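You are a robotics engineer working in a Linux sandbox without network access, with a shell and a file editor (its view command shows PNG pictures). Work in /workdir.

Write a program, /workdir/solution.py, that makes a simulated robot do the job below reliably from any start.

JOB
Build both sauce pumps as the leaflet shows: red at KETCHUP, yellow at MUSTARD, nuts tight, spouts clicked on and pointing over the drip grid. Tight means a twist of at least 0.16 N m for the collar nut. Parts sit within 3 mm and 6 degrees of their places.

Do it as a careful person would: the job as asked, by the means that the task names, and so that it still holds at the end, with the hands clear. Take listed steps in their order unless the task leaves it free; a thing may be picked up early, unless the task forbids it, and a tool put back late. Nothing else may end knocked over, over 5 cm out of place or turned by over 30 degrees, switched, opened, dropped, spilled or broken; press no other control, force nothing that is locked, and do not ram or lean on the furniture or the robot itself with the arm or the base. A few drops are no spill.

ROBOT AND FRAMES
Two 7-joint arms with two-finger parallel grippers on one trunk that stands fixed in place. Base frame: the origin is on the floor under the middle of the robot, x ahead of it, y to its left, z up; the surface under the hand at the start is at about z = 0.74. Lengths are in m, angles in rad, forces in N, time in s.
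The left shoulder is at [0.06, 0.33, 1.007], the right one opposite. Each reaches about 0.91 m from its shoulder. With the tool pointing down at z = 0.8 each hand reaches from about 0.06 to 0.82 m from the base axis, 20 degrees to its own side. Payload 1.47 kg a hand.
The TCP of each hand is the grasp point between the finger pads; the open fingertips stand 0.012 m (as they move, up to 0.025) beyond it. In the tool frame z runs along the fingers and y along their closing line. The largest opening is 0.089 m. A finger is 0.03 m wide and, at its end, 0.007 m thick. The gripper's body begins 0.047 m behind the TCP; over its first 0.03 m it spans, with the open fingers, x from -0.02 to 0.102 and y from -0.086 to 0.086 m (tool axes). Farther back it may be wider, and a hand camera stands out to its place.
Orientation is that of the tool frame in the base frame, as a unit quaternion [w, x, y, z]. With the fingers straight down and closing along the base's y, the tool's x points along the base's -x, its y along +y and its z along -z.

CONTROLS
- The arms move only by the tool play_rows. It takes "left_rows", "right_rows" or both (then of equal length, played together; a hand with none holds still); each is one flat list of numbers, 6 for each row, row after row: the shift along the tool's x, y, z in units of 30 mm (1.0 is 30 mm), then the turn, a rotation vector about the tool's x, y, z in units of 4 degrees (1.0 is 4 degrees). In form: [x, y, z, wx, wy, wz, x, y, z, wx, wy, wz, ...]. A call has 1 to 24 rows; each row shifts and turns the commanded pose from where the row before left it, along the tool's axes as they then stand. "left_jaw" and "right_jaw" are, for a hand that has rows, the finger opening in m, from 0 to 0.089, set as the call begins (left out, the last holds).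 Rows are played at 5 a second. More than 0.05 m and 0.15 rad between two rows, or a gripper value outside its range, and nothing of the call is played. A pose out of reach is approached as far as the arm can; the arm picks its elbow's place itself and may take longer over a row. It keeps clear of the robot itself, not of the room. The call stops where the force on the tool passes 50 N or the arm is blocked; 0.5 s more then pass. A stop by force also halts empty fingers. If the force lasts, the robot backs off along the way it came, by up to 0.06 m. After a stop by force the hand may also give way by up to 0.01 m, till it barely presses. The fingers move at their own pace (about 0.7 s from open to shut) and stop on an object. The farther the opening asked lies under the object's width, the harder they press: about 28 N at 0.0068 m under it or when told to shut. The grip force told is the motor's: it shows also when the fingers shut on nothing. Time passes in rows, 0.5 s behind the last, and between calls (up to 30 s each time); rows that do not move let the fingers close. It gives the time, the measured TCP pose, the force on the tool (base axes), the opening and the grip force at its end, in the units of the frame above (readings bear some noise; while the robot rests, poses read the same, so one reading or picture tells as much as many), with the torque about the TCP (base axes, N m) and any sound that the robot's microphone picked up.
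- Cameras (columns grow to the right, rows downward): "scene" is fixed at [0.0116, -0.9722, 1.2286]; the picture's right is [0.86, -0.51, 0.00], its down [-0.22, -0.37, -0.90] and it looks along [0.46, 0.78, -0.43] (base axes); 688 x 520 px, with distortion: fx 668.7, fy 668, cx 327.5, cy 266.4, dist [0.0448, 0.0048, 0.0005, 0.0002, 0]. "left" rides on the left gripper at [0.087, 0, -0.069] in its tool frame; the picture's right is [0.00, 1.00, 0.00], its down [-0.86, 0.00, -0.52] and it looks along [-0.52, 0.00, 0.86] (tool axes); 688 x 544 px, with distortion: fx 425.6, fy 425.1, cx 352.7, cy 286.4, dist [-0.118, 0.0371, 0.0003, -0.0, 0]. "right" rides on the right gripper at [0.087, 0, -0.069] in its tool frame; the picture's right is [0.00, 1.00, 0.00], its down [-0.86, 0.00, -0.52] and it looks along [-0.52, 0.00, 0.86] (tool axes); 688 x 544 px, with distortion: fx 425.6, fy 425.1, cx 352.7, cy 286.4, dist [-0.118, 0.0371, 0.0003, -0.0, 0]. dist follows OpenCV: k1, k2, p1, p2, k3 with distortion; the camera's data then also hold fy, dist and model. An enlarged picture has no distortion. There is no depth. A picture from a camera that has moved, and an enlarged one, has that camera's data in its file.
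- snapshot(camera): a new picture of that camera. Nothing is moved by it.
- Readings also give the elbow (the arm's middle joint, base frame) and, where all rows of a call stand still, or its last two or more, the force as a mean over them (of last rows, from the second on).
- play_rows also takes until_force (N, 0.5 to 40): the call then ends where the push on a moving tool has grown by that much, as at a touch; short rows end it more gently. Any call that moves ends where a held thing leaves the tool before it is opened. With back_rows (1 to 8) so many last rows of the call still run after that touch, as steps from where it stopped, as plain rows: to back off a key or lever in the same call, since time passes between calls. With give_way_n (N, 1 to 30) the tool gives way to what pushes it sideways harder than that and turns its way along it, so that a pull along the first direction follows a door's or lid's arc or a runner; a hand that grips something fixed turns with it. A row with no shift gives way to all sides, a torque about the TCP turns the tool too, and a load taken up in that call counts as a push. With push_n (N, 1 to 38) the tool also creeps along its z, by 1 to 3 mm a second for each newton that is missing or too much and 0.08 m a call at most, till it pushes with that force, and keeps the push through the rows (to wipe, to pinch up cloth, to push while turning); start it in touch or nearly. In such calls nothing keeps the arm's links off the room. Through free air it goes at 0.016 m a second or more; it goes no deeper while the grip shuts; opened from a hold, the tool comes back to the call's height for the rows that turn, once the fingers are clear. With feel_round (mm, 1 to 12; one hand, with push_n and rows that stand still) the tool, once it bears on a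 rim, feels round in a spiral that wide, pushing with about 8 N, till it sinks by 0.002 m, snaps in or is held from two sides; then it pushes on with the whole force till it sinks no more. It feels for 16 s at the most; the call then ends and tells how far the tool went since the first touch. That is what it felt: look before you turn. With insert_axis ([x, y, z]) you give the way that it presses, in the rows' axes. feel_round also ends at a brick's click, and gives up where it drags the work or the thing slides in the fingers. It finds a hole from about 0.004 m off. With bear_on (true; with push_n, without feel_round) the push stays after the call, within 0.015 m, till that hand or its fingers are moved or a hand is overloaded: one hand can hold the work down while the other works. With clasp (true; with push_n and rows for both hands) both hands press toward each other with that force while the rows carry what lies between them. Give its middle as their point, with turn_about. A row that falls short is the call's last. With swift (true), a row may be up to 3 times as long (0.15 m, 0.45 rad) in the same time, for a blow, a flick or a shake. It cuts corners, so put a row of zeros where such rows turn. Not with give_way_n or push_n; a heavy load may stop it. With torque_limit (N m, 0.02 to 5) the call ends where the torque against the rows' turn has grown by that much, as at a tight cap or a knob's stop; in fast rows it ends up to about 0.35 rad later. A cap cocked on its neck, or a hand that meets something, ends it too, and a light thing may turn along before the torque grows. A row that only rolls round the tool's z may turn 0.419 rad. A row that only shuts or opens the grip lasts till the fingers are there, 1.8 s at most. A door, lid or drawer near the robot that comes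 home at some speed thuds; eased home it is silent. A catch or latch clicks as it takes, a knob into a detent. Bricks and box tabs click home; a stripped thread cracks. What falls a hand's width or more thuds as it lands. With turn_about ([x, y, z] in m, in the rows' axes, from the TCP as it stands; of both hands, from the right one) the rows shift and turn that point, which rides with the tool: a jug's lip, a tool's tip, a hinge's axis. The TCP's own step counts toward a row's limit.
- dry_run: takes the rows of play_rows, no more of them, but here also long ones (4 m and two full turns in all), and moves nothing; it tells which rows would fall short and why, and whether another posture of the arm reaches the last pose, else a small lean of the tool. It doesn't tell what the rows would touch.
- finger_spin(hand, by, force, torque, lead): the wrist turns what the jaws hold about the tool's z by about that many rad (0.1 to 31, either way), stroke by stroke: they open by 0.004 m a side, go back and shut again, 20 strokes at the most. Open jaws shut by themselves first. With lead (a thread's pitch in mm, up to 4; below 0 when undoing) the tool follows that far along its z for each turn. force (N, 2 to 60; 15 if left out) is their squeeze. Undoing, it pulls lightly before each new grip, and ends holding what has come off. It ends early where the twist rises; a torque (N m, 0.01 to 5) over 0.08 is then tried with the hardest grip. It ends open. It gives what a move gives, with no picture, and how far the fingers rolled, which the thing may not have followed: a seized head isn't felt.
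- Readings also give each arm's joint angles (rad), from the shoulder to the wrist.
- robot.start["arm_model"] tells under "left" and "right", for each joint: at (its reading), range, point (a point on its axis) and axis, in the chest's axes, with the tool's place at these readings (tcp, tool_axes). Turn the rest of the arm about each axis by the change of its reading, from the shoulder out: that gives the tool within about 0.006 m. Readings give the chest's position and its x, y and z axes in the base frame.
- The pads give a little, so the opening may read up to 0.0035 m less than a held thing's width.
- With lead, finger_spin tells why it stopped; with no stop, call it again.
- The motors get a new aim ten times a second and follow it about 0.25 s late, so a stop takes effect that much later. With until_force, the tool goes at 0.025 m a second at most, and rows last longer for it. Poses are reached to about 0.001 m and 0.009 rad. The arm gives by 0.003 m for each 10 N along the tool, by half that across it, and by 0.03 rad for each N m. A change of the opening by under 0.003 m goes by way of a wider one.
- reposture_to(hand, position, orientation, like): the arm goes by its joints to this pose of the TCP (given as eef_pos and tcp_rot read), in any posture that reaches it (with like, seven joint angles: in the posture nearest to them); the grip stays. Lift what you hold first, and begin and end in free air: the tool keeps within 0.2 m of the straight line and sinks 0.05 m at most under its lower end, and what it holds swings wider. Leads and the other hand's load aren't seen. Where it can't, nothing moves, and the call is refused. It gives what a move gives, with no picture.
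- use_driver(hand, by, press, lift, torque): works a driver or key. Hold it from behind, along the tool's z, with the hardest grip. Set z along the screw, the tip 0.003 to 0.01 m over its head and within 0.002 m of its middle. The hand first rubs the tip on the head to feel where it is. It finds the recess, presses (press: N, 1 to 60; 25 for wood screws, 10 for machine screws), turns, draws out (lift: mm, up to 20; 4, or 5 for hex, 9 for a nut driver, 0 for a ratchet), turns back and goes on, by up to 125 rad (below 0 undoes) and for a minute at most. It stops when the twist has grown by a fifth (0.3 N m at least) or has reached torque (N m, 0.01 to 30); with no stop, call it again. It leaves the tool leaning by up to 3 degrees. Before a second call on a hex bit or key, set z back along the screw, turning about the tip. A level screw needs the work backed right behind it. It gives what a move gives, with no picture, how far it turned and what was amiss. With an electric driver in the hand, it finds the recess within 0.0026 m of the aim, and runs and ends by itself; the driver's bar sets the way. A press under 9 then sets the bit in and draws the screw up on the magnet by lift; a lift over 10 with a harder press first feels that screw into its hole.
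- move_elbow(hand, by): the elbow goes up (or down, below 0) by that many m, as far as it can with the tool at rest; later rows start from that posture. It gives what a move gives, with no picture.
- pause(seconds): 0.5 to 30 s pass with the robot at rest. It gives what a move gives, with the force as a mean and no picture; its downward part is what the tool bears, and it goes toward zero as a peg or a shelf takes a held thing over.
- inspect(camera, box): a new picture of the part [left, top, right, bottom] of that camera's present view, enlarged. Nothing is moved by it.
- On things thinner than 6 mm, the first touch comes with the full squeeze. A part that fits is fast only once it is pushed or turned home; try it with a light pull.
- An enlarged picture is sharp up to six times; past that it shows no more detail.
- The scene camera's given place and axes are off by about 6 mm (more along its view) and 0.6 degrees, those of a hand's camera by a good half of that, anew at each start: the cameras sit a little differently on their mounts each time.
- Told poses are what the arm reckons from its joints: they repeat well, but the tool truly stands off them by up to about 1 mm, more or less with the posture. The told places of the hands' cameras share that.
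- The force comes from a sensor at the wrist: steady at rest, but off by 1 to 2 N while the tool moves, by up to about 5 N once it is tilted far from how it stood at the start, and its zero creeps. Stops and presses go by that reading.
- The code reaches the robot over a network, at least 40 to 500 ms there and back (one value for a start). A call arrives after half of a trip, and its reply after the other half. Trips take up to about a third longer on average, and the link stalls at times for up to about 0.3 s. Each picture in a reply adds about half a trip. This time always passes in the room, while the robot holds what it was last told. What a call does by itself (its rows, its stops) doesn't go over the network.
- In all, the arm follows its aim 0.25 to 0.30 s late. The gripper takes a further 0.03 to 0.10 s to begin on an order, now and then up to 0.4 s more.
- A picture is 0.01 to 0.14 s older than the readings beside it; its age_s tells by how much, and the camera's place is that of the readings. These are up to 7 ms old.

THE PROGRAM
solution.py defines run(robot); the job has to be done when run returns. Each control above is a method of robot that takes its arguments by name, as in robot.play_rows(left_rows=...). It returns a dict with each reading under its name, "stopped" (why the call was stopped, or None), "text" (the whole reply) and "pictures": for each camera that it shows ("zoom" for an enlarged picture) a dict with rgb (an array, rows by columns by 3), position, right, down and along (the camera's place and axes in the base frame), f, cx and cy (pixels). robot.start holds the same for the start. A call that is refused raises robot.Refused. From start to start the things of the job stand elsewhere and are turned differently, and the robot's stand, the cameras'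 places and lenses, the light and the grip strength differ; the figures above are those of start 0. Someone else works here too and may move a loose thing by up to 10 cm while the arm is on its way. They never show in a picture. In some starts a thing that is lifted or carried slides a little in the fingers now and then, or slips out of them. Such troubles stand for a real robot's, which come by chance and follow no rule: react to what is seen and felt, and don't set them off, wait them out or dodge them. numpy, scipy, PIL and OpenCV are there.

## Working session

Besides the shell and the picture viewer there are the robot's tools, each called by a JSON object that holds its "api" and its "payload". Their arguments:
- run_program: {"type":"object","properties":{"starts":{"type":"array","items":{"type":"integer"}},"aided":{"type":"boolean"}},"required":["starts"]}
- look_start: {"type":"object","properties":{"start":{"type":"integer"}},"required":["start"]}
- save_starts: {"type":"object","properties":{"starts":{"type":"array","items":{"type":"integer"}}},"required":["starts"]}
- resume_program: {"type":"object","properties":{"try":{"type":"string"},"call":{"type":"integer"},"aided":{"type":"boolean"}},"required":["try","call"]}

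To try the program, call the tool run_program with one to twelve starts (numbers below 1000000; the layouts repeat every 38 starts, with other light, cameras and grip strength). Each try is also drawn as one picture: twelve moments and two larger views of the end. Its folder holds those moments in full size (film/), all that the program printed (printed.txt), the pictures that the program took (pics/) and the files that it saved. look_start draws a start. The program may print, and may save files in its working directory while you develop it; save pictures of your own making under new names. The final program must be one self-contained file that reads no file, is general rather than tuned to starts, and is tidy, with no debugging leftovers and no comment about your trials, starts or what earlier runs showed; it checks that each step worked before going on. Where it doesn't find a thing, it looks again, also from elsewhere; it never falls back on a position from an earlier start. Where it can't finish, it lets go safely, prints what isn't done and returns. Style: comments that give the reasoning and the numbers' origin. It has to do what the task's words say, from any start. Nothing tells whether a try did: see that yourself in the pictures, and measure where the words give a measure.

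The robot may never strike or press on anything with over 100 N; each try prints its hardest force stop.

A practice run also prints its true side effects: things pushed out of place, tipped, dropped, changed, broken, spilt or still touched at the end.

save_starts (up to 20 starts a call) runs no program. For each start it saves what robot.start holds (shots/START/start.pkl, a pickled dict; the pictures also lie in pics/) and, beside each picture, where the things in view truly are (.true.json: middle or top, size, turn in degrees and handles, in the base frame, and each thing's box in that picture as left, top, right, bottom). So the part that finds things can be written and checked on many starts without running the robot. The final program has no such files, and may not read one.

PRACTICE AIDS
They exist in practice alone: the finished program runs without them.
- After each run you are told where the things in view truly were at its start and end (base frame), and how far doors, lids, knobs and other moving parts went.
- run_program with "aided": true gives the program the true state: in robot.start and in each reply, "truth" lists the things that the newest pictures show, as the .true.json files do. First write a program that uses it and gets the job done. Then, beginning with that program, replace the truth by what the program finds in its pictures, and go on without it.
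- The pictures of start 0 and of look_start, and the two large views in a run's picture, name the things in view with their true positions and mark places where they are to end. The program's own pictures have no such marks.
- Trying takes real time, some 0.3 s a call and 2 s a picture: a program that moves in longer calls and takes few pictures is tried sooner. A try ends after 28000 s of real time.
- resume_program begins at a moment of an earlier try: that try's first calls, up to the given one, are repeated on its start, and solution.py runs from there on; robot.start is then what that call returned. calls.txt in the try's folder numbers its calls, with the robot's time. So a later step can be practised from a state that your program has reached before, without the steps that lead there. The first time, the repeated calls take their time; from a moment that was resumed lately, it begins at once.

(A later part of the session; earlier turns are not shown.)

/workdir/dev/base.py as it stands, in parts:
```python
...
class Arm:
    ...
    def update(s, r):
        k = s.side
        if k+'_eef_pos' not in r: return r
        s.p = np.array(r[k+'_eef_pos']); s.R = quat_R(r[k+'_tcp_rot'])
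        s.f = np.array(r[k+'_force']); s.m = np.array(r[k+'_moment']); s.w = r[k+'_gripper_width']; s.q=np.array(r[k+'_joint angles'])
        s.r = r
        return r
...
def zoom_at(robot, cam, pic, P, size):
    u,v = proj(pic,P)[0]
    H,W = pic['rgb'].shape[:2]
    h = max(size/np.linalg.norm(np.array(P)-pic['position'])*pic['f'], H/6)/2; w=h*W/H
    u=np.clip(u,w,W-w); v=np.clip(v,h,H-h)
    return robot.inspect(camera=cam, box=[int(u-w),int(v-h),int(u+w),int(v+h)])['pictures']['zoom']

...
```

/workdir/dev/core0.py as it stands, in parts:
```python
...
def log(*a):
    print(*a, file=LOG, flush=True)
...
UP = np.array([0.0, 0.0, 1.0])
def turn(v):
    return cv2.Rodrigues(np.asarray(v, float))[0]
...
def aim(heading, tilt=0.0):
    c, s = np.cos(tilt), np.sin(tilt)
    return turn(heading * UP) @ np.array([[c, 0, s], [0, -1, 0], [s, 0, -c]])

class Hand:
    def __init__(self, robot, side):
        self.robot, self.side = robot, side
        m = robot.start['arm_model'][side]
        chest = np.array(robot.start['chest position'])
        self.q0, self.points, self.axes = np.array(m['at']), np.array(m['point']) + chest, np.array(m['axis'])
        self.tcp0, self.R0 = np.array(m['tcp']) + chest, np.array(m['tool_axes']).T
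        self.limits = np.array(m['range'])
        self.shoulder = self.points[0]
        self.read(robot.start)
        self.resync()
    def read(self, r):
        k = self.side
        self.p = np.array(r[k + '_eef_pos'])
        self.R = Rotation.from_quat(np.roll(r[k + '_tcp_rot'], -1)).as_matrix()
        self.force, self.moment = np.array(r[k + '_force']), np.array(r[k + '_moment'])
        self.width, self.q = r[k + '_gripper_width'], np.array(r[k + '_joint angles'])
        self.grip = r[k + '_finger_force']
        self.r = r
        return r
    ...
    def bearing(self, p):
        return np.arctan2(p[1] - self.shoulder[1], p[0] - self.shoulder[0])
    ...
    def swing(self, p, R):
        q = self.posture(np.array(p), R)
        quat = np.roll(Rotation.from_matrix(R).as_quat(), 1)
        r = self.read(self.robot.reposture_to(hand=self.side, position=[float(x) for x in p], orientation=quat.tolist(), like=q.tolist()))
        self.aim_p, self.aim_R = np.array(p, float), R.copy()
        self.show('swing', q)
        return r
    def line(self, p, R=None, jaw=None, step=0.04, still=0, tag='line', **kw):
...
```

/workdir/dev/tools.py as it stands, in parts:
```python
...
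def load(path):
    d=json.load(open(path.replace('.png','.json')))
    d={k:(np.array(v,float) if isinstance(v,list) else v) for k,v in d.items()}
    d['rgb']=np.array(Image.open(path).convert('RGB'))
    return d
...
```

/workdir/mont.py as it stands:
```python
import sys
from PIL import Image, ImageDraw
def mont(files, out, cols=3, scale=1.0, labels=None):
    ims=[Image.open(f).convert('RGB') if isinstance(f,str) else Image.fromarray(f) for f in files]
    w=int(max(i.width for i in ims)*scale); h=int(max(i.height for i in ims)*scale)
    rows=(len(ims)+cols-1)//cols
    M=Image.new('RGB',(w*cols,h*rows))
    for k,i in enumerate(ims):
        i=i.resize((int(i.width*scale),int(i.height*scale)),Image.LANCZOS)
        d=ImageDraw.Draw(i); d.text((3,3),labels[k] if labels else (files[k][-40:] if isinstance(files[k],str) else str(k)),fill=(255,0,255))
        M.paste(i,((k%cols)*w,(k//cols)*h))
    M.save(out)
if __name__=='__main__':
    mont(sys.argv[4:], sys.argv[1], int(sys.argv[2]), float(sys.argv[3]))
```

```bash
cd /workdir; cat > dev/vis0.py <<'EOF'
from scipy.optimize import least_squares
from scipy.ndimage import gaussian_filter1d
CAMERA = np.array([0.087, 0.0, -0.069])
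def tip(width):
    return np.sqrt(0.055 ** 2 - (0.0355 - (0.0888 - width) / 2) ** 2) - 0.0296
def finger_boxes(width):
    e, h = tip(width), width / 2
    out = []
    for s in (-1, 1):
        out.append(((-0.016, 0.016), (s * h, s * (h + 0.007)), (e - 0.012, e)))
        out.append(((-0.016, 0.016), (s * h, s * (h + 0.014)), (e - 0.042, e - 0.010)))
        out.append(((-0.016, 0.016), (s * h, s * (h + 0.024)), (e - 0.060, e - 0.038)))
        out.append(((-0.016, 0.016), (s * (h + 0.005), s * (h + 0.042)), (e - 0.075, e - 0.052)))
    return out
def corners(box):
    return np.array(np.meshgrid(*box)).reshape(3, -1).T

class View:
    def __init__(self, pic, mount=np.zeros(6), tool=None):
        self.rgb = pic['rgb']
        self.told = np.array(pic['position']), np.c_[pic['right'], pic['down'], pic['along']]
        self.f = np.array([pic['f'], pic.get('fy', pic['f'])])
        self.c = np.array([pic['cx'], pic['cy']])
        self.dist = pic.get('dist', np.zeros(5))
        self.tool = tool
        self.remount(mount)
        self.mask_fingers()
    def remount(self, mount):
        self.pos = self.told[0] + self.told[1] @ mount[:3]
        self.axes = self.told[1] @ turn(mount[3:])
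    def mask_fingers(self, margin=0.0015):
        self.clear = np.full(self.rgb.shape[:2], 255, np.uint8)
        if self.tool is None: return
        p, R, width = self.tool
        for box in finger_boxes(width):
            pts = corners(box)
            pts += margin * np.sign(pts - pts.mean(0))
            uv = self.project(p + pts @ R.T)
            cv2.fillConvexPoly(self.clear, cv2.convexHull(uv.round().astype(np.int32)), 0)
    def project(self, P):
        c = (P - self.pos) @ self.axes
        xy = c[..., :2] / np.maximum(c[..., 2:], 1e-3)
        x, y = xy[..., 0], xy[..., 1]
        r2 = np.minimum(x * x + y * y, 2.0)
        k1, k2, p1, p2, _ = self.dist
        g = 1 + k1 * r2 + k2 * r2 * r2
        return np.stack([x * g + 2 * p1 * x * y + p2 * (r2 + 2 * x * x), y * g + p1 * (r2 + 2 * y * y) + 2 * p2 * x * y], -1) * self.f + self.c
    def sample(self, uv):
        uv = uv.astype(np.float32)
        return (cv2.remap(self.rgb, uv, None, cv2.INTER_LINEAR).astype(np.float32),
                cv2.remap(self.clear, uv, None, cv2.INTER_LINEAR) > 250)
    def pixel(self, P):
        return np.linalg.norm(P - self.pos) / self.f[0]
    def plan(self, centre, half, res):
        n = int(np.ceil(half / res))
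        a = np.arange(-n, n + 1) * res
        grid = np.stack(np.meshgrid(a, a, [0.0], indexing='ij'), -1)[:, :, 0] + centre
        return self.sample(self.project(grid)) + (grid,)

def circle(r, h, eye=None, arc='all'):
    n = int(np.clip(2 * np.pi * r / 0.0012, 40, 140))
    a = np.arange(n) * 2 * np.pi / n
    N = np.c_[np.cos(a), np.sin(a), np.zeros(n)]
    if arc != 'all':
        facing = N[:, :2] @ eye[:2] / np.linalg.norm(eye[:2])
        N = N[facing > 0.3 if arc == 'near' else facing < -0.3]
    return np.c_[r * N + h * UP, np.cross(UP, N)]

RINGS = {
 'jar': [(0.046, 0.1, 'all'), (0.0435, 0.1, 'all')],
 'lid': [(0.0225, 0.022, 'all'), (0.0171, 0.022, 'all'), (0.0475, 0.0095, 'all')],
 'cylinder': [(0.0135, 0.112, 'all'), (0.015, 0.112, 'all'), (0.0125, 0.111, 'far'), (0.0207, 0.098, 'near'), (0.021, 0.093, 'near')],
 'plunger': [(0.0046, 0.1, 'all'), (0.006, 0.0986, 'far'), (0.006, 0.088, 'near'), (0.012, 0.014, 'near')],
 'nut': [(0.0214, 0.019, 'all'), (0.0072, 0.019, 'all')],
 'ring': [(0.0107, 0.014, 'all'), (0.0068, 0.014, 'all'), (0.011, 0.0003, 'near')],
 'spout': [(0.015, 0.028, 'all'), (0.017, 0.026, 'all')],
 'spring': [(0.0105, 0.054, 'all'), (0.0105, 0.001, 'near')],
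 'well': [(0.0477, 0.066, 'all')],
}
def outline(kind, eye):
    return np.concatenate([circle(r, h, eye, arc) for r, h, arc in RINGS[kind]])

def edge_field(img, ok, floor=5.0):
    img = cv2.GaussianBlur(img, (0, 0), 0.7)
    gx, gy = cv2.Sobel(img, -1, 0, 1, scale=0.125), cv2.Sobel(img, -1, 1, 0, scale=0.125)
    xx, yy, xy = (gx * gx).sum(2), (gy * gy).sum(2), (gx * gy).sum(2)
    w = cv2.erode(ok.astype(np.uint8), np.ones((5, 5), np.uint8)) / (xx + yy + floor ** 2)
    return (xx - yy) * w, 2 * xy * w

def match(view, model, foot, reach, res=None):
    top = model[:, 2].max()
    centre = foot + top * UP
    res = res or max(view.pixel(centre), reach / 150)
    def flat(P):
        d = P - view.pos
        return (view.pos + d * ((centre[2] - view.pos[2]) / d[:, 2:]) - centre)[:, :2]
    pts = flat(foot + model[:, :3])
    t = flat(foot + model[:, :3] + 1e-4 * model[:, 3:]) - pts
    a = 2 * np.arctan2(t[:, 0], -t[:, 1])
    m = int(np.abs(pts).max() / res) + 2
    img, ok, grid = view.plan(centre, reach + (m + 3) * res, res)
    score = 0
    ij = (pts / res + m).round().astype(int)
    for field, weight in zip(edge_field(img, ok), (np.cos(a), -np.sin(a))):
        kernel = np.zeros((2 * m + 1, 2 * m + 1), np.float32)
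        np.add.at(kernel, tuple(ij.T), weight / len(a))
        score = score + cv2.filter2D(field, -1, kernel, borderType=cv2.BORDER_CONSTANT)
    score[np.linalg.norm(grid - centre, axis=2) > reach] = -1
    i = np.unravel_index(score.argmax(), score.shape)
    return grid[i] - top * UP, score[i]

def find_edges(view, P, T, span):
    uv = view.project(P)
    t = view.project(P + 1e-4 * T) - uv
    t /= np.linalg.norm(t, axis=1, keepdims=True) + 1e-9
    n = np.c_[-t[:, 1], t[:, 0]]
    s = np.arange(-span - 2.5, span + 2.6, 0.5)
    img, ok = 0, True
    for side in (-1, 0, 1):
        i, o = view.sample(uv[:, None] + s[:, None] * n[:, None] + side * t[:, None])
        img, ok = img + i / 3, ok & o.all(1)
    g = 2 * np.linalg.norm(gaussian_filter1d(img, 1.4, axis=1, order=1), axis=2)
    peak = (g[:, 1:-1] > g[:, :-2]) & (g[:, 1:-1] >= g[:, 2:]) & (np.abs(s[1:-1]) <= span) & (g[:, 1:-1] > 3.0)
    i = 1 + (peak * np.sqrt(g[:, 1:-1]) * np.exp(-(s[1:-1] / span) ** 2)).argmax(1)
    a, b, c = (g[np.arange(len(g)), i + k] for k in (-1, 0, 1))
    off = s[i] + 0.25 * (a - c) / np.minimum(a - 2 * b + c, -1e-6)
    return uv + np.clip(off, -span, span)[:, None] * n, n, ok & peak.any(1), ok

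def refine(view, shape, x, sigma, spans=(4, 3, 2, 2)):
    x0, x, sigma = np.array(x, float), np.array(x, float), np.array(sigma)
    for span in spans:
        P, T = shape(x)
        q, n, hit, seen = find_edges(view, P, T, span)
        for _ in range(3):
            uv = view.project(shape(x)[0])
            r = ((q - uv) * n).sum(1)
            J = np.stack([((view.project(shape(x + d)[0]) - uv) * n).sum(1) for d in np.eye(len(x)) * 1e-5], 1) / 1e-5
            w = hit / (1 + (r / (0.3 * span)) ** 2)
            H = J.T @ (J * w[:, None]) + np.diag(sigma ** -2.0)
            x = x + np.linalg.solve(H, J.T @ (w * r) + (x0 - x) / sigma ** 2)
    good = hit & (np.abs(r) < 1.0)
    return x, good.sum() / max(seen.sum(), 0.5 * len(seen)), (q, n, good)

def locate(view, kind, foot, reach=0.015, heights=(0.0,), free_z=1e-6):
    foot = np.array(foot, float)
    model = outline(kind, view.pos - foot)
    foot, s = max((match(view, model, foot + dz * UP, reach) for dz in heights), key=lambda m: m[1])
    model = outline(kind, view.pos - foot)
    foot, s = match(view, model, foot, 0.002)
    x, quality, edges = refine(view, lambda x: (x + model[:, :3], model[:, 3:]), foot, [0.01, 0.01, free_z])
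    return x, quality, s, model, edges

def calibrate(views, things):
    """views: (view, slack)."""
    obs = []
    for i, (view, slack) in enumerate(views):
        for j, (kind, foot) in enumerate(things):
            x, quality, s, model, (q, n, good) = locate(view, kind, foot, 0.015, np.arange(-0.009, 0.0091, 0.003), 0.005)
            log('cal', i, kind, x, round(quality, 2), round(s, 2))
            if quality > 0.5 and s > 0.35:
                obs.append((i, j, model[good, :3], q[good], n[good]))
    slack = np.repeat([s for _, s in views], 3)
    def residual(x):
        x = x * 1e-3
        feet, shifts = x[6:6 + 2 * len(things)].reshape(-1, 2), x[6 + 2 * len(things):]
        for view, _ in views: view.remount(x[:6])
        out = [((views[i][0].project(P + things[j][1] + np.r_[feet[j], 0] + shifts[3 * i:3 * i + 3]) - q) * n).sum(1) / 1.0 for i, j, P, q, n in obs]
        return np.concatenate(out + [x[:3] / 0.005, x[3:6] / 0.006, feet.ravel() / 0.05, shifts / slack])
    r = least_squares(residual, np.zeros(6 + 2 * len(things) + 3 * len(views)))
    residual(r.x)
    log('mount', r.x[:6], 'feet', [t[1][:2] + r.x[6+2*j:8+2*j]*1e-3 for j,t in enumerate(things)], 'rms', np.sqrt(np.mean(r.fun**2)), '\n shifts', r.x[6+2*len(things):].round(2))
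    return r.x[:6] * 1e-3

def draw(view, model, foot, name=None, img=None):
    img = cv2.resize(view.rgb, None, fx=2, fy=2, interpolation=cv2.INTER_CUBIC) if img is None else img
    for u, v in view.project(foot + model[:, :3]):
        cv2.circle(img, (int(round((2*u+.5)*4)), int(round((2*v+.5)*4))), 3, (255, 0, 255), -1, cv2.LINE_AA, 2)
    if name: cv2.imwrite(name, img[..., ::-1])
    return img

import pickle
COUNT = [0]
def keep(view, tag):
    COUNT[0] += 1
    ok, buf = cv2.imencode('.png', view.rgb)
    d = dict(view.__dict__); d['rgb'] = buf; del d['clear']
    pickle.dump(d, open(f'v{COUNT[0]:03d}_{tag}.pkl', 'wb'))
def snap(H, tag='v'):
    pic = H.robot.snapshot(camera=H.side)['pictures'][H.side]
    v = View(pic, getattr(H, 'mount', np.zeros(6)), (H.p, H.R, H.width)); keep(v, H.side + '_' + tag)
    return v
def zoom(H, P, size, tag='z'):
    pic = H.robot.start['pictures'][H.side]
    R0 = Rotation.from_quat(np.roll(H.robot.start[H.side + '_tcp_rot'], -1)).as_matrix()
    probe = View(pic, getattr(H, 'mount', np.zeros(6)))
    P0 = np.array(H.robot.start[H.side + '_eef_pos']) + R0 @ H.R.T @ (np.array(P) - H.p)
    half = np.clip(size / probe.pixel(P0) / 2, 46, 272) * np.array([688 / 544, 1])
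    mid = np.clip(probe.project(P0), half, [688, 544] - half)
    pic = H.robot.inspect(camera=H.side, box=[int(round(b)) for b in np.r_[mid - half, mid + half]])['pictures']['zoom']
    v = View(pic, getattr(H, 'mount', np.zeros(6)), (H.p, H.R, H.width)); keep(v, H.side + '_' + tag)
    return v
EOF
cat > dev/e6.py <<'EOF'
def stretch(H, p, R):
    z = R[:, 2]; d = p - 0.2468 * z - H.shoulder
    along = d @ z
    return np.hypot(along, np.sqrt(d @ d - along ** 2) - 0.076)
def run(robot):
    L, R = Hand(robot,'left'), Hand(robot,'right')
    truth = robot.start['truth']
    def cam_at(H, c, tilt):
        Rm = aim(H.bearing(c), tilt)
        H.swing(np.array(c)-Rm@CAMERA, Rm)
        H.line(H.aim_p)
        return snap(H, 'survey')
    for H in (L,R):
        keep(View(robot.start['pictures'][H.side], tool=(H.p,H.R,H.width)), H.side+'_start')
    cam_at(R,[0.42,-0.5,1.18],0.4)
    sl=[cam_at(L,c,t) for c,t in (([0.42,0.0,1.18],0.4),([0.72,0.02,1.18],0.6),([0.74,0.33,1.18],0.55),([0.42,0.33,1.18],0.4))]
    sr=[cam_at(R,c,t) for c,t in (([0.42,-0.17,1.18],0.4),([0.74,-0.17,1.18],0.55),([0.74,-0.5,1.18],0.55))]
    for H,name,sv in ((R,'yellow sauce jar',sr),(L,'red sauce jar',sl)):
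        jar=[t for t in truth if t['name']==name][0]; foot=np.r_[jar['centre'][:2],jar['foot_top_z'][0]]
        lid=min([t for t in truth if t['name']=='pump lid'],key=lambda t:abs(t['centre'][1]-foot[1])); lfoot=np.r_[lid['centre'][:2],lid['foot_top_z'][0]]
        b=H.bearing(foot)
        for tilt in np.arange(0,0.6,0.05):
            lean = turn(tilt*np.array([np.sin(b),-np.cos(b),0]))
            p = foot+0.1*UP-0.11*(lean@-UP)
            if stretch(H,p,lean@aim(b))<0.635: break
        H.swing(p+[-0.03,0,0.08], lean@aim(b-2.36))
        views=[]
        for a in (-2.36,-0.79,0.79,2.36):
            H.line(p, lean@aim(b+a), still=2)
            views.append((snap(H,'cal'),0.00015))
        H.mount=calibrate(views+[(v,0.0006) for v in sv], [('jar',foot),('lid',lfoot)])
        H.line(p+[-0.03,0,0.08])
        cam_at(H,[0.35,H.shoulder[1]*1.5,1.18],0.3)
EOF
cat dev/core0.py dev/vis0.py dev/e6.py > solution.py
```

```text
(no output)
```

{"api": "run_program", "payload": {"starts": [0,17], "aided": true}}

```text
start 0: the program ran to its end; ended at 97 s after 50 calls; force stops 0; side effects: none; picture: runs/008_start0/film.png
truly, at the start (base frame, m): sauce pump stand middle [0.436, -0.043, 0.773], turned 178.0 degrees; drip grid middle [0.298, -0.385, 0.753], turned -90.0 degrees; red sauce jar middle [0.525, 0.265, 0.794], turned -90.0 degrees; pump lid middle [0.528, 0.135, 0.755], turned 11.0 degrees; pump cylinder middle [0.448, 0.423, 0.796], turned 96.0 degrees; valve ball middle [0.289, 0.177, 0.752], turned -41.0 degrees; return spring middle [0.527, 0.363, 0.767], turned -23.0 degrees; red-tipped plunger middle [0.43, 0.232, 0.794], turned -90.0 degrees; portion ring middle [0.293, 0.347, 0.747], turned -145.0 degrees; yellow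 sauce jar middle [0.525, -0.445, 0.794], turned -90.0 degrees; pump lid middle [0.525, -0.325, 0.755], turned -90.0 degrees; pump cylinder middle [0.426, -0.582, 0.796], turned -167.0 degrees; valve ball middle [0.557, -0.567, 0.748], turned 130.0 degrees; return spring middle [0.215, -0.36, 0.767], turned -135.0 degrees; yellow-tipped plunger middle [0.43, -0.412, 0.794], turned -90.0 degrees; portion ring middle [0.365, -0.415, 0.751], turned -90.0 degrees
truly, at the end (base frame, m): sauce pump stand middle [0.436, -0.043, 0.773], turned 178.0 degrees; drip grid middle [0.298, -0.385, 0.753], turned -90.0 degrees; red sauce jar middle [0.525, 0.265, 0.794], turned -90.0 degrees; pump lid middle [0.528, 0.135, 0.755], turned 11.0 degrees; pump cylinder middle [0.448, 0.423, 0.796], turned 96.0 degrees; valve ball middle [0.289, 0.177, 0.752], turned -41.0 degrees; return spring middle [0.527, 0.363, 0.767], turned -23.0 degrees; red-tipped plunger middle [0.43, 0.232, 0.794], turned -90.0 degrees; portion ring middle [0.293, 0.347, 0.747], turned -145.0 degrees; yellow sauce jar middle [0.525, -0.445, 0.794], turned -90.0 degrees; pump lid middle [0.525, -0.325, 0.755], turned -90.0 degrees; pump cylinder middle [0.426, -0.582, 0.796], turned -167.0 degrees; valve ball middle [0.557, -0.567, 0.748], turned 130.0 degrees; return spring middle [0.215, -0.36, 0.767], turned -135.0 degrees; yellow-tipped plunger middle [0.43, -0.412, 0.794], turned -90.0 degrees; portion ring middle [0.365, -0.415, 0.751], turned -90.0 degrees

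start 17: the program ran to its end; ended at 78 s after 50 calls; force stops 0; side effects: none; picture: runs/008_start17/film.png
truly, at the start (base frame, m): sauce pump stand middle [0.68, -0.133, 0.773], turned 0.0 degrees; drip grid middle [0.485, -0.417, 0.753], turned -91.0 degrees; red sauce jar middle [0.717, 0.172, 0.794], turned -94.0 degrees; pump lid middle [0.71, 0.052, 0.755], turned -94.0 degrees; pump cylinder middle [0.611, 0.306, 0.796], turned -1.0 degrees; valve ball middle [0.476, 0.172, 0.752], turned -76.0 degrees; return spring middle [0.507, 0.087, 0.771], turned 177.0 degrees; red-tipped plunger middle [0.62, 0.144, 0.794], turned -94.0 degrees; portion ring middle [0.904, 0.21, 0.747], turned 52.0 degrees; yellow sauce jar middle [0.634, -0.665, 0.79], turned 13.0 degrees; pump lid middle [0.721, -0.352, 0.755], turned 44.0 degrees; pump cylinder middle [0.748, -0.486, 0.8], turned 176.0 degrees; valve ball middle [0.484, -0.221, 0.748], turned 30.0 degrees; return spring middle [0.462, -0.096, 0.767], turned 17.0 degrees; yellow-tipped plunger middle [0.616, -0.447, 0.794], turned -91.0 degrees; portion ring middle [0.462, -0.169, 0.747], turned 13.0 degrees
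truly, at the end (base frame, m): sauce pump stand middle [0.68, -0.133, 0.773], turned 0.0 degrees; drip grid middle [0.485, -0.417, 0.753], turned -91.0 degrees; red sauce jar middle [0.717, 0.172, 0.794], turned -94.0 degrees; pump lid middle [0.71, 0.052, 0.755], turned -94.0 degrees; pump cylinder middle [0.611, 0.306, 0.796], turned -1.0 degrees; valve ball middle [0.476, 0.172, 0.752], turned -76.0 degrees; return spring middle [0.507, 0.087, 0.771], turned 177.0 degrees; red-tipped plunger middle [0.62, 0.144, 0.794], turned -94.0 degrees; portion ring middle [0.904, 0.21, 0.747], turned 52.0 degrees; yellow sauce jar middle [0.634, -0.665, 0.79], turned 13.0 degrees; pump lid middle [0.721, -0.352, 0.755], turned 44.0 degrees; pump cylinder middle [0.748, -0.486, 0.8], turned 176.0 degrees; valve ball middle [0.484, -0.221, 0.748], turned 30.0 degrees; return spring middle [0.462, -0.096, 0.767], turned 17.0 degrees; yellow-tipped plunger middle [0.616, -0.447, 0.794], turned -91.0 degrees; portion ring middle [0.462, -0.169, 0.747], turned 13.0 degrees
```

```bash
cd /workdir; for d in $(ls -d runs/* | tail -2); do echo $d; grep -E '^(cal|mount| shifts)' $d/log.txt | head -40; done
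```

```text
runs/008_start0
cal 0 jar [ 0.5151 -0.4433  0.7422] 0.13 0.18
cal 0 lid [ 0.526  -0.3109  0.7526] 0.28 0.18
cal 1 jar [ 0.5377 -0.4399  0.7414] 0.2 0.2
cal 1 lid [ 0.5237 -0.3064  0.7463] 0.3 0.17
cal 2 jar [ 0.5296 -0.4469  0.741 ] 0.14 0.13
cal 2 lid [ 0.52   -0.3342  0.735 ] 0.38 0.17
cal 3 jar [ 0.5267 -0.4375  0.7444] 0.13 0.14
cal 3 lid [ 0.5348 -0.3289  0.7337] 0.37 0.08
cal 4 jar [ 0.5184 -0.457   0.7468] 0.18 0.09
cal 4 lid [ 0.5367 -0.3192  0.7557] 0.3 0.21
cal 5 jar [ 0.5088 -0.4462  0.735 ] 0.0 0.0
cal 5 lid [ 0.5373 -0.3277  0.7337] 0.34 0.14
cal 6 jar [ 0.512  -0.4537  0.7529] 0.24 0.11
cal 6 lid [ 0.5403 -0.3278  0.7365] 0.35 0.15
mount [0. 0. 0. 0. 0. 0.] feet [array([ 0.525, -0.445]), array([ 0.525, -0.325])] rms 0.0 
 shifts [0. 0. 0. 0. 0. 0. 0. 0. 0. 0. 0. 0. 0. 0. 0. 0. 0. 0. 0. 0. 0.]
cal 0 jar [0.5124 0.2619 0.7512] 0.18 0.14
cal 0 lid [0.5432 0.137  0.7518] 0.26 0.19
cal 1 jar [0.5381 0.2607 0.7523] 0.2 0.11
cal 1 lid [0.5335 0.1307 0.7428] 0.27 0.09
cal 2 jar [0.5392 0.2677 0.7526] 0.15 0.15
cal 2 lid [0.5293 0.1281 0.7409] 0.43 0.16
cal 3 jar [0.5223 0.257  0.7506] 0.2 0.12
cal 3 lid [0.5281 0.1219 0.7461] 0.38 0.26
cal 4 jar [0.5197 0.2662 0.7455] 0.26 0.14
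cal 4 lid [0.527  0.1494 0.7549] 0.32 0.16
cal 5 jar [0.5097 0.2595 0.735 ] 0.0 0.0
cal 5 lid [0.5437 0.1346 0.7333] 0.27 0.19
cal 6 jar [0.5167 0.2681 0.7341] 0.23 0.11
cal 6 lid [0.5376 0.1315 0.7417] 0.07 0.03
cal 7 jar [0.5114 0.263  0.754 ] 0.17 0.17
cal 7 lid [0.5305 0.1192 0.748 ] 0.38 0.2
mount [0. 0. 0. 0. 0. 0.] feet [array([0.525, 0.265]), array([0.528, 0.135])] rms 0.0 
 shifts [0. 0. 0. 0. 0. 0. 0. 0. 0. 0. 0. 0. 0. 0. 0. 0. 0. 0. 0. 0. 0. 0. 0. 0.]
runs/008_start17
cal 0 jar [ 0.6307 -0.6489  0.7501] 0.16 0.14
cal 0 lid [ 0.7236 -0.365   0.7351] 0.34 0.11
cal 1 jar [ 0.6352 -0.6623  0.7496] 0.25 0.17
cal 1 lid [ 0.7225 -0.3568  0.7373] 0.25 0.05
cal 2 jar [ 0.6396 -0.6729  0.7499] 0.19 0.16
cal 2 lid [ 0.7045 -0.3548  0.735 ] 0.0 0.0
cal 3 jar [ 0.6424 -0.6598  0.75  ] 0.14 0.11
cal 3 lid [ 0.7048 -0.3563  0.735 ] 0.0 0.0
cal 4 jar [ 0.6189 -0.671   0.731 ] 0.0 0.0
cal 4 lid [ 0.7129 -0.3569  0.747 ] 0.37 0.12
cal 5 jar [ 0.6181 -0.6679  0.731 ] 0.0 0.0
cal 5 lid [ 0.7236 -0.3369  0.7451] 0.39 0.15
cal 6 jar [ 0.6459 -0.6724  0.7411] 0.16 0.09
cal 6 lid [ 0.7371 -0.3504  0.7375] 0.41 0.13
mount [0. 0. 0. 0. 0. 0.] feet [array([ 0.634, -0.665]), array([ 0.721, -0.352])] rms 0.0 
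 shifts [0. 0. 0. 0. 0. 0. 0. 0. 0. 0. 0. 0. 0. 0. 0. 0. 0. 0. 0. 0. 0.]
cal 0 jar [0.7068 0.1705 0.7479] 0.23 0.16
cal 0 lid [0.7046 0.051  0.7424] 0.36 0.15
cal 1 jar [0.7315 0.1704 0.7476] 0.28 0.12
cal 1 lid [0.7112 0.0454 0.7459] 0.35 0.08
cal 2 jar [0.7302 0.1726 0.7476] 0.23 0.17
cal 2 lid [0.7129 0.0382 0.7461] 0.37 0.16
cal 3 jar [0.7164 0.1833 0.7454] 0.26 0.15
cal 3 lid [0.7115 0.0358 0.7412] 0.42 0.19
cal 4 jar [0.7215 0.1615 0.7386] 0.11 0.03
cal 4 lid [0.7272 0.0495 0.7489] 0.43 0.22
cal 5 jar [0.7257 0.1672 0.7538] 0.39 0.11
cal 5 lid [0.725  0.0494 0.7463] 0.42 0.14
cal 6 jar [0.7218 0.1574 0.7381] 0.32 0.23
cal 6 lid [0.7133 0.0568 0.7316] 0.35 0.28
cal 7 jar [0.7012 0.1686 0.735 ] 0.0 0.0
cal 7 lid [0.6963 0.0493 0.735 ] 0.0 0.0
mount [0. 0. 0. 0. 0. 0.] feet [array([0.717, 0.172]), array([0.71 , 0.052])] rms 0.0 
 shifts [0. 0. 0. 0. 0. 0. 0. 0. 0. 0. 0. 0. 0. 0. 0. 0. 0. 0. 0. 0. 0. 0. 0. 0.]
```

```bash
cd /workdir/dev; sed -i 's/(np.cos(a), -np.sin(a))/(np.cos(a), np.sin(a))/' vis0.py; cat > off.py <<'EOF'
import glob, json, sys, os
exec(open('/workdir/dev/core0.py').read()); exec(open('/workdir/dev/vis0.py').read())
def log(*a): print(*a)
sys.path.insert(0,'/workdir')
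from mont import mont
def loadv(f):
    d=pickle.load(open(f,'rb')); v=View.__new__(View); v.__dict__.update(d); v.rgb=cv2.imdecode(d['rgb'],1); v.name=os.path.basename(f); v.mask_fingers(); return v
def truth(s):
    th={}
    for c in ['scene','left','right']:
        for t in json.load(open(f'/workdir/shots/{s}/pics/000_{c}.true.json'))['things']:
            th[(t['name'],tuple(t['centre']))]=t
    return list(th.values())
def foot(t): return np.r_[t['centre'][:2], t['centre'][2]-t['size'][2]/2]
EOF
cat > t1.py <<'EOF'
exec(open('off.py').read())
ims=[]
for s in (0,17):
  T=truth(s)
  for side,name in (('right','yellow sauce jar'),('left','red sauce jar')):
    f=foot([t for t in T if t['name']==name][0]); l=foot(min([t for t in T if t['name']=='pump lid'],key=lambda t:abs(t['centre'][1]-f[1])))
    cv=[loadv(x) for x in sorted(glob.glob(f'../runs/008_start{s}/v*{side}_cal.pkl'))]
    sv=[loadv(x) for x in sorted(glob.glob(f'../runs/008_start{s}/v*{side}_survey.pkl'))][:4]
    t=time.time()
    out=[]; log=lambda *a: out.append(a)
    m=calibrate([(v,0.00015) for v in cv]+[(v,0.0006) for v in sv],[('jar',f),('lid',l)])
    print(s,side,time.time()-t,' '.join(f'{a[3][2]*1e3:.1f}/{a[4]}/{a[5]:.2f}' for a in out[:8])); print(*out[-1])
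    m2=calibrate([(v,0.00015) for v in cv],[('jar',f),('lid',l)]); print(' near only', m2*1e3)
    # finger tip corner rays in the tool frame
    v=cv[1]; v.mask_fingers(0); x,q,sc,mod,_=locate(v,'jar',f); im=draw(v,mod,x); x,q,sc,mod,_=locate(v,'lid',l); im=draw(v,mod,x,img=im)
    cs,_=cv2.findContours(255-v.clear,cv2.RETR_LIST,cv2.CHAIN_APPROX_NONE); cv2.drawContours(im,[c*2 for c in cs],-1,(0,255,0),1)
    ims.append(im)
mont(ims[:2],'../v/a.png',2,0.75)
EOF
python3 t1.py
```

```text
0 right 3.1350860595703125 739.7/0.98/0.93 739.9/0.85/0.79 740.0/0.98/0.95 738.6/0.84/0.75 740.3/0.99/0.95 736.0/1.0/0.92 740.2/0.99/0.95 738.5/0.9/0.58
mount [ 0.6889 -0.7696 -5.9928  3.4981 -5.5607 -4.2593] feet [array([ 0.5246, -0.4449]), array([ 0.5243, -0.326 ])] rms 0.4016969273069576 
 shifts [ 0.1  -0.15 -0.17  0.02 -0.04 -0.01 -0.2  -0.1  -0.02  0.09  0.25  0.23 -0.93 -0.16 -0.02 -0.15  1.24  0.31  0.22  0.11 -0.67  0.75 -0.6   0.08]
 near only [ 0.739  -0.783  -5.96    3.4842 -5.8495 -3.3948]
0 left 5.2431464195251465 749.8/0.99/0.95 747.8/0.9/0.83 750.0/0.99/0.95 749.3/0.88/0.42 750.5/0.98/0.95 748.4/0.92/0.87 750.3/0.98/0.95 749.2/0.79/0.78
mount [-1.0009  0.8652  7.2821  1.245  -1.3215  4.4119] feet [array([0.5246, 0.2647]), array([0.5276, 0.1351])] rms 0.3728267140836905 
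 shifts [ 0.02 -0.03 -0.34 -0.03  0.06  0.12 -0.1   0.11  0.23  0.06  0.03  0.17 -0.38 -1.85 -1.15  0.75 -1.22 -0.8   1.3   0.23 -0.37 -0.75  0.17  0.77]
 near only [-1.3492  0.9469  7.3325  1.8042  1.0737  0.5131]
17 right 3.600454807281494 750.1/1.0/0.94 757.6/0.91/0.42 750.0/1.0/0.95 758.2/0.46/0.19 750.0/1.0/0.95 735.0/0.0/0.00 750.3/1.0/0.94 735.0/0.0/0.00
mount [-1.0099 -0.6811 11.142   1.5759  0.2286  1.7349] feet [array([ 0.6352, -0.6645]), array([ 0.7225, -0.3531])] rms 0.33807854707973095 
 shifts [ 0.09  0.13 -0.    0.08 -0.13 -0.07 -0.04 -0.13 -0.01 -0.08  0.02  0.17 -1.1  -1.09 -0.74 -0.53  1.33  0.09  0.07  1.45 -0.58  0.87 -0.04  0.3 ]
 near only [-0.5349 -0.2407 11.1474  3.8933 -2.0337 -1.1118]
17 left 3.6773133277893066 745.2/0.99/0.91 743.2/0.92/0.88 745.0/0.99/0.94 744.3/0.99/0.54 745.5/0.99/0.91 743.3/0.92/0.86 745.5/0.99/0.91 743.7/0.84/0.75
mount [-0.0576  0.9478  1.76    0.5399 -3.3099  8.1932] feet [array([0.7171, 0.1717]), array([0.7099, 0.0524])] rms 0.432137452676159 
 shifts [ 0.07 -0.02 -0.17 -0.   -0.01  0.02 -0.12 -0.01  0.12  0.01  0.1   0.15 -0.59 -1.28 -0.43  0.65 -0.82 -1.19  0.65  1.17  0.6   0.    0.    0.  ]
 near only [-0.9719  0.9433  1.8109  0.6823  2.1902 -0.4039]
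```

View /workdir/v/a.png

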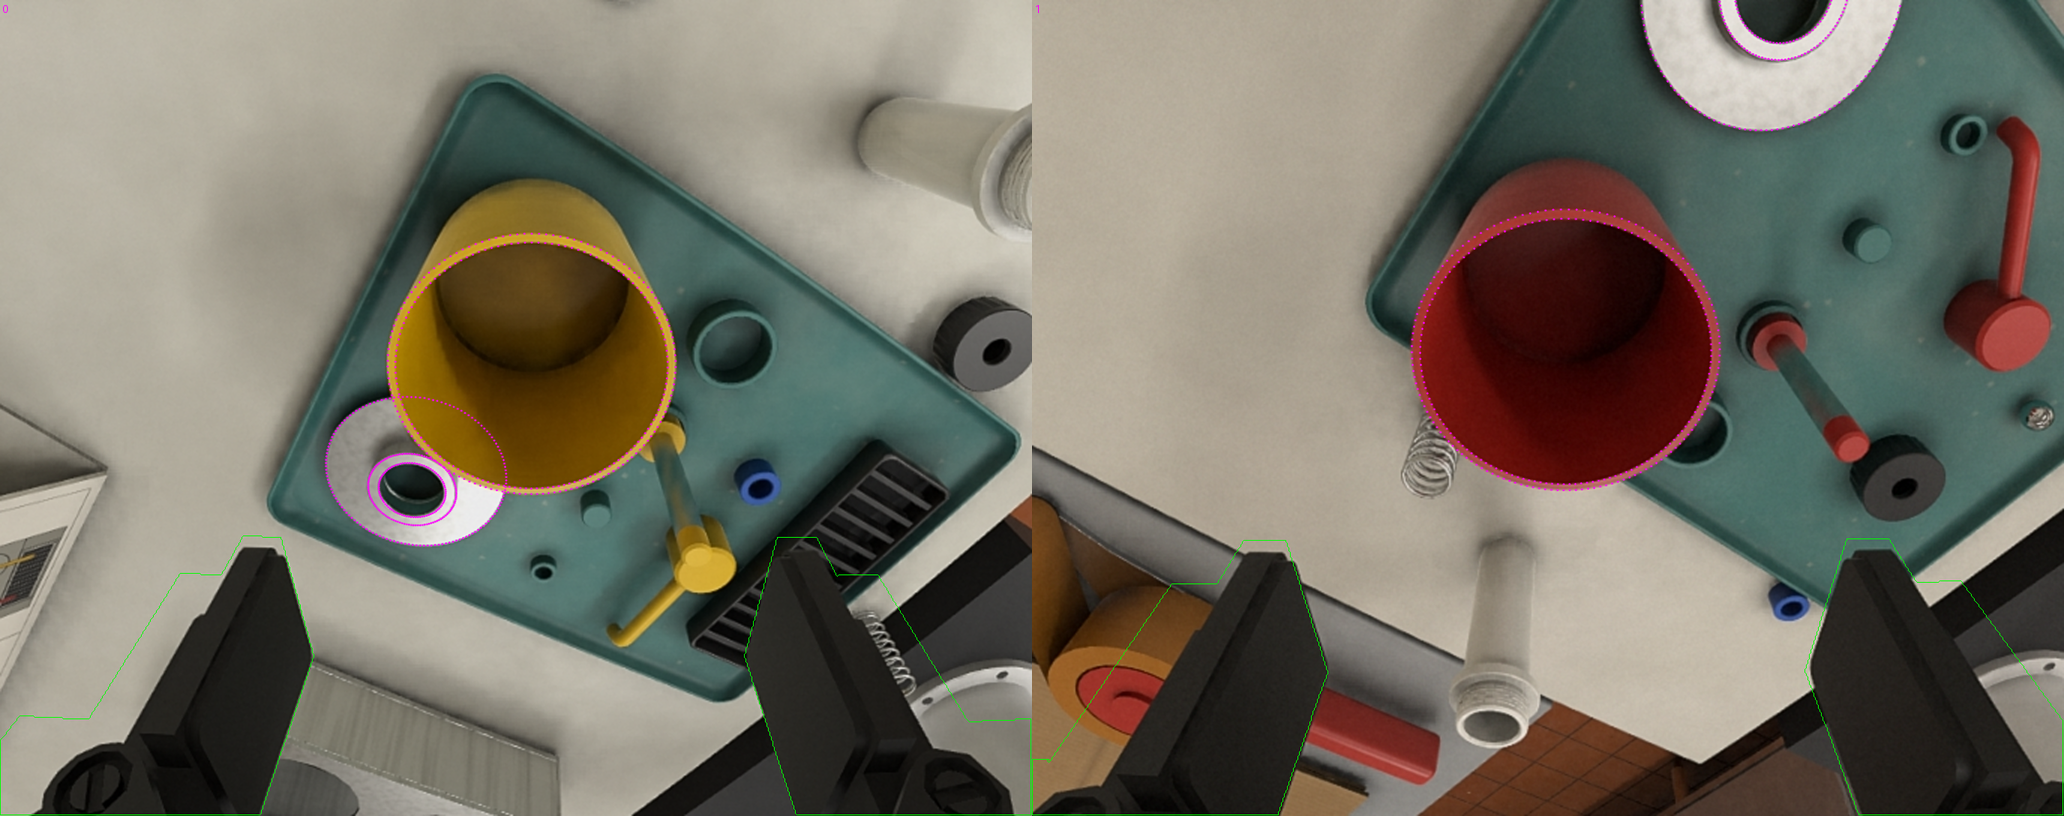

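```bash
cd /workdir; cat > dev/x0.py <<'EOF'
def setup(robot):
    if 'arm_model' not in robot.start:
        robot.start['arm_model'] = START0['arm_model']
    L, R = Hand(robot,'left'), Hand(robot,'right')
    R.mount = np.array([0.739,-0.783,-5.96,3.4842,-5.8495,-3.3948])*1e-3
    L.mount = np.array([-1.3492,0.9469,7.3325,1.8042,1.0737,0.5131])*1e-3
    return L, R
def tr(H, *names):
    for t in H.r.get('truth', []):
        if any(n in t['name'] for n in names): log('   truth', t['name'], t['centre'], t['size'], t['yaw'], t['tilt'])
def exact(H, p, R=None, **kw):
    p = np.array(p, float)
    H.line(p, R, still=1, **kw)
    for i in range(2):
        if np.linalg.norm((H.p - p)[:2]) < 0.00025: break
        H.line(H.aim_p + np.r_[(p - H.p)[:2], 0], still=1, tag='fix')
def look(H, kind, foot, heading, size=0.1, reach=0.012, up=0.10):
    top = max(h for _, h, _ in RINGS[kind])
    p = np.array(foot) + (top + up) * UP
    H.swing(np.r_[p[:2], max(p[2], 1.03)], aim(heading))
    H.line(p, still=2)
    v = zoom(H, foot + top * UP, size, kind)
    x, q, s, model, _ = locate(v, kind, foot, reach)
    log('look', kind, x, round(q, 2), round(s, 2))
    return x
def grab(H, foot, tip_h, width, jaw, off=np.zeros(3), shut=0.0):
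    p = foot + off + (tip_h + tip(width)) * UP
    H.line(p + 0.05 * UP, jaw=jaw)
    exact(H, p)
    H.line(H.aim_p, jaw=shut, still=4, tag='shut')
    held = H.R.T @ (foot - H.p); held[1] = (H.R.T @ -off)[1]
    zoom(H, H.p + 0.02 * H.R[:, 2], 0.13, 'gripped')
    H.line(np.r_[H.p[:2], 1.04], still=2, tag='lift')
    zoom(H, H.p + 0.02 * H.R[:, 2], 0.13, 'lifted')
    return held
def carry(H, held, foot, heading, above):
    Rm = aim(heading)
    p = foot - Rm @ held
    H.swing(np.r_[p[:2], max(1.04, p[2] + above)], Rm)
    exact(H, p + above * UP)
    zoom(H, H.p + 0.03 * H.R[:, 2], 0.13, 'above')
    return p
def lower(H, p, force=4, extra_=0.004):
    H.line(np.r_[H.aim_p[:2], p[2] - extra_], until_force=force, step=0.005 if H.aim_p[2]-p[2]<0.1 else 0.006, tag='lower')
    log('   depth left mm', round((H.p[2] - p[2]) * 1e3, 1))
def let_go(H, jaw):
    H.line(H.aim_p, jaw=jaw, still=3, tag='open')
    H.line(np.r_[H.aim_p[:2], 1.04], still=1)
    H.read(H.robot.pause(seconds=0.5))
EOF
cat > dev/e7.py <<'EOF'
def run(robot):
    L, H = setup(robot)
    L.swing([0.35,0.45,1.08], aim(0.3))
    # grid
    foot=np.array([0.298,-0.385,0.744])
    H.swing([0.298,-0.385,1.0], aim(0)); H.line([0.298,-0.385,0.86], still=2, jaw=0.036); zoom(H, foot, 0.2, 'grid')
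    held=grab(H, foot, 0.009, 0.031, 0.035)
    p=carry(H, held, np.array([0.438,0.0175,0.743]), np.radians(88), 0.02)
    lower(H,p); let_go(H,0.036); zoom(H,[0.438,0.0,0.75],0.3,'done'); H.read(robot.pause(seconds=.5)); tr(H,'grid','stand')
    # jar
    well=look(H,'well',np.array([0.375,-0.072,0.74]),0.3,0.14)
    foot=look(H,'jar',np.array([0.525,-0.445,0.744]),0.0,0.14)
    held=grab(H, foot, 0.078, 0.004, 0.03, off=np.array([0,-0.0445,0]))
    p=carry(H, held, well+0.003*UP, 0.0, 0.07)
    lower(H,p); let_go(H,0.02)
    jar=look(H,'jar',well+0.003*UP,0.0,0.14); H.read(robot.pause(seconds=.5)); tr(H,'jar','stand')
    # lid
    foot=look(H,'lid',np.array([0.525,-0.325,0.744]),0.0,0.14)
    held=grab(H, foot, 0.012, 0.046, 0.065)
    p=carry(H, held, jar+0.094*UP, 0.0, 0.015)
    lower(H,p); let_go(H,0.06)
    lid=look(H,'lid',jar+0.094*UP,0.0,0.14); H.read(robot.pause(seconds=.5)); tr(H,'jar','lid')
    # cylinder
    foot=look(H,'cylinder',np.array([0.426,-0.582,0.74]),-0.3,0.08)
    held=grab(H, foot, 0.0995, 0.032, 0.055)
    p=carry(H, held, lid+(0.022-0.093)*UP, 0.0, 0.10)
    lower(H,p); let_go(H,0.05)
    cyl=look(H,'cylinder',lid+(0.022-0.093)*UP,0.0,0.08); H.read(robot.pause(seconds=.5)); tr(H,'jar','lid','cyl')
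    # ball
    foot=np.array([0.557,-0.567,0.74])
    H.swing([0.557,-0.567,1.03], aim(-0.3)); H.line([0.557,-0.567,0.86], still=2); zoom(H, foot, 0.08, 'ball')
    held=grab(H, foot, 0.002, 0.016, 0.04)
    p=carry(H, held, cyl+0.112*UP, 0.0, 0.01)
    H.line(p); let_go(H,0.03); zoom(H,cyl+0.1*UP,0.08,'done'); H.read(robot.pause(seconds=.5)); tr(H,'ball','cyl')
    # spring
    foot=look(H,'spring',np.array([0.215,-0.36,0.74]),0.0,0.1)
    held=grab(H, foot, 0.035, 0.023, 0.045)
    p=carry(H, held, cyl+(0.112-0.032)*UP, 0.0, 0.04)
    lower(H,p,extra_=0); let_go(H,0.035); zoom(H,cyl+0.1*UP,0.08,'done'); H.read(robot.pause(seconds=.5)); tr(H,'ball','cyl','spring')
    # plunger
    foot=look(H,'plunger',np.array([0.43,-0.412,0.744]),0.0,0.1)
    held=grab(H, foot, 0.07, 0.012, 0.035)
    p=carry(H, held, cyl+(0.112-0.065)*UP, 0.0, 0.075)
    lower(H,p,force=2,extra_=0); let_go(H,0.03); zoom(H,cyl+0.14*UP,0.12,'done'); H.read(robot.pause(seconds=.5)); tr(H,'ball','cyl','spring','plunger')
    pickle.dump(robot.start, open('start0.pkl','wb'))
EOF
cat dev/core0.py dev/vis0.py dev/x0.py dev/e7.py > solution.py
```

```text
(no output)
```

{"api": "run_program", "payload": {"starts": [0], "aided": true}}

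```text
start 0: the program ran to its end; ended at 262 s after 159 calls; force stops 0; side effects: none; picture: runs/009_start0/film.png
truly, at the start (base frame, m): sauce pump stand middle [0.436, -0.043, 0.773], turned 178.0 degrees; drip grid middle [0.298, -0.385, 0.753], turned -90.0 degrees; red sauce jar middle [0.525, 0.265, 0.794], turned -90.0 degrees; pump lid middle [0.528, 0.135, 0.755], turned 11.0 degrees; pump cylinder middle [0.448, 0.423, 0.796], turned 96.0 degrees; valve ball middle [0.289, 0.177, 0.752], turned -41.0 degrees; return spring middle [0.527, 0.363, 0.767], turned -23.0 degrees; red-tipped plunger middle [0.43, 0.232, 0.794], turned -90.0 degrees; portion ring middle [0.293, 0.347, 0.747], turned -145.0 degrees; yellow sauce jar middle [0.525, -0.445, 0.794], turned -90.0 degrees; pump lid middle [0.525, -0.325, 0.755], turned -90.0 degrees; pump cylinder middle [0.426, -0.582, 0.796], turned -167.0 degrees; valve ball middle [0.557, -0.567, 0.748], turned 130.0 degrees; return spring middle [0.215, -0.36, 0.767], turned -135.0 degrees; yellow-tipped plunger middle [0.43, -0.412, 0.794], turned -90.0 degrees; portion ring middle [0.365, -0.415, 0.751], turned -90.0 degrees
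truly, at the end (base frame, m): sauce pump stand middle [0.436, -0.043, 0.773], turned 178.0 degrees; drip grid middle [0.438, 0.017, 0.761], turned -2.0 degrees; red sauce jar middle [0.525, 0.265, 0.794], turned -90.0 degrees; pump lid middle [0.528, 0.135, 0.755], turned 11.0 degrees; pump cylinder middle [0.448, 0.423, 0.796], turned 96.0 degrees; valve ball middle [0.289, 0.177, 0.752], turned -41.0 degrees; return spring middle [0.527, 0.363, 0.767], turned -23.0 degrees; red-tipped plunger middle [0.43, 0.232, 0.794], turned -90.0 degrees; portion ring middle [0.293, 0.347, 0.747], turned -145.0 degrees; yellow sauce jar middle [0.376, -0.07, 0.798], turned -89.0 degrees; pump lid middle [0.375, -0.069, 0.856], turned -93.0 degrees; pump cylinder middle [0.48, -0.113, 0.766], turned 98.0 degrees; return spring middle [0.272, -0.342, 0.761], turned -45.0 degrees; yellow-tipped plunger middle [0.381, -0.074, 0.818], turned -91.0 degrees; portion ring middle [0.365, -0.415, 0.751], turned -90.0 degrees; collar nut middle [0.32, 0.247, 0.753], turned 167.0 degrees
```

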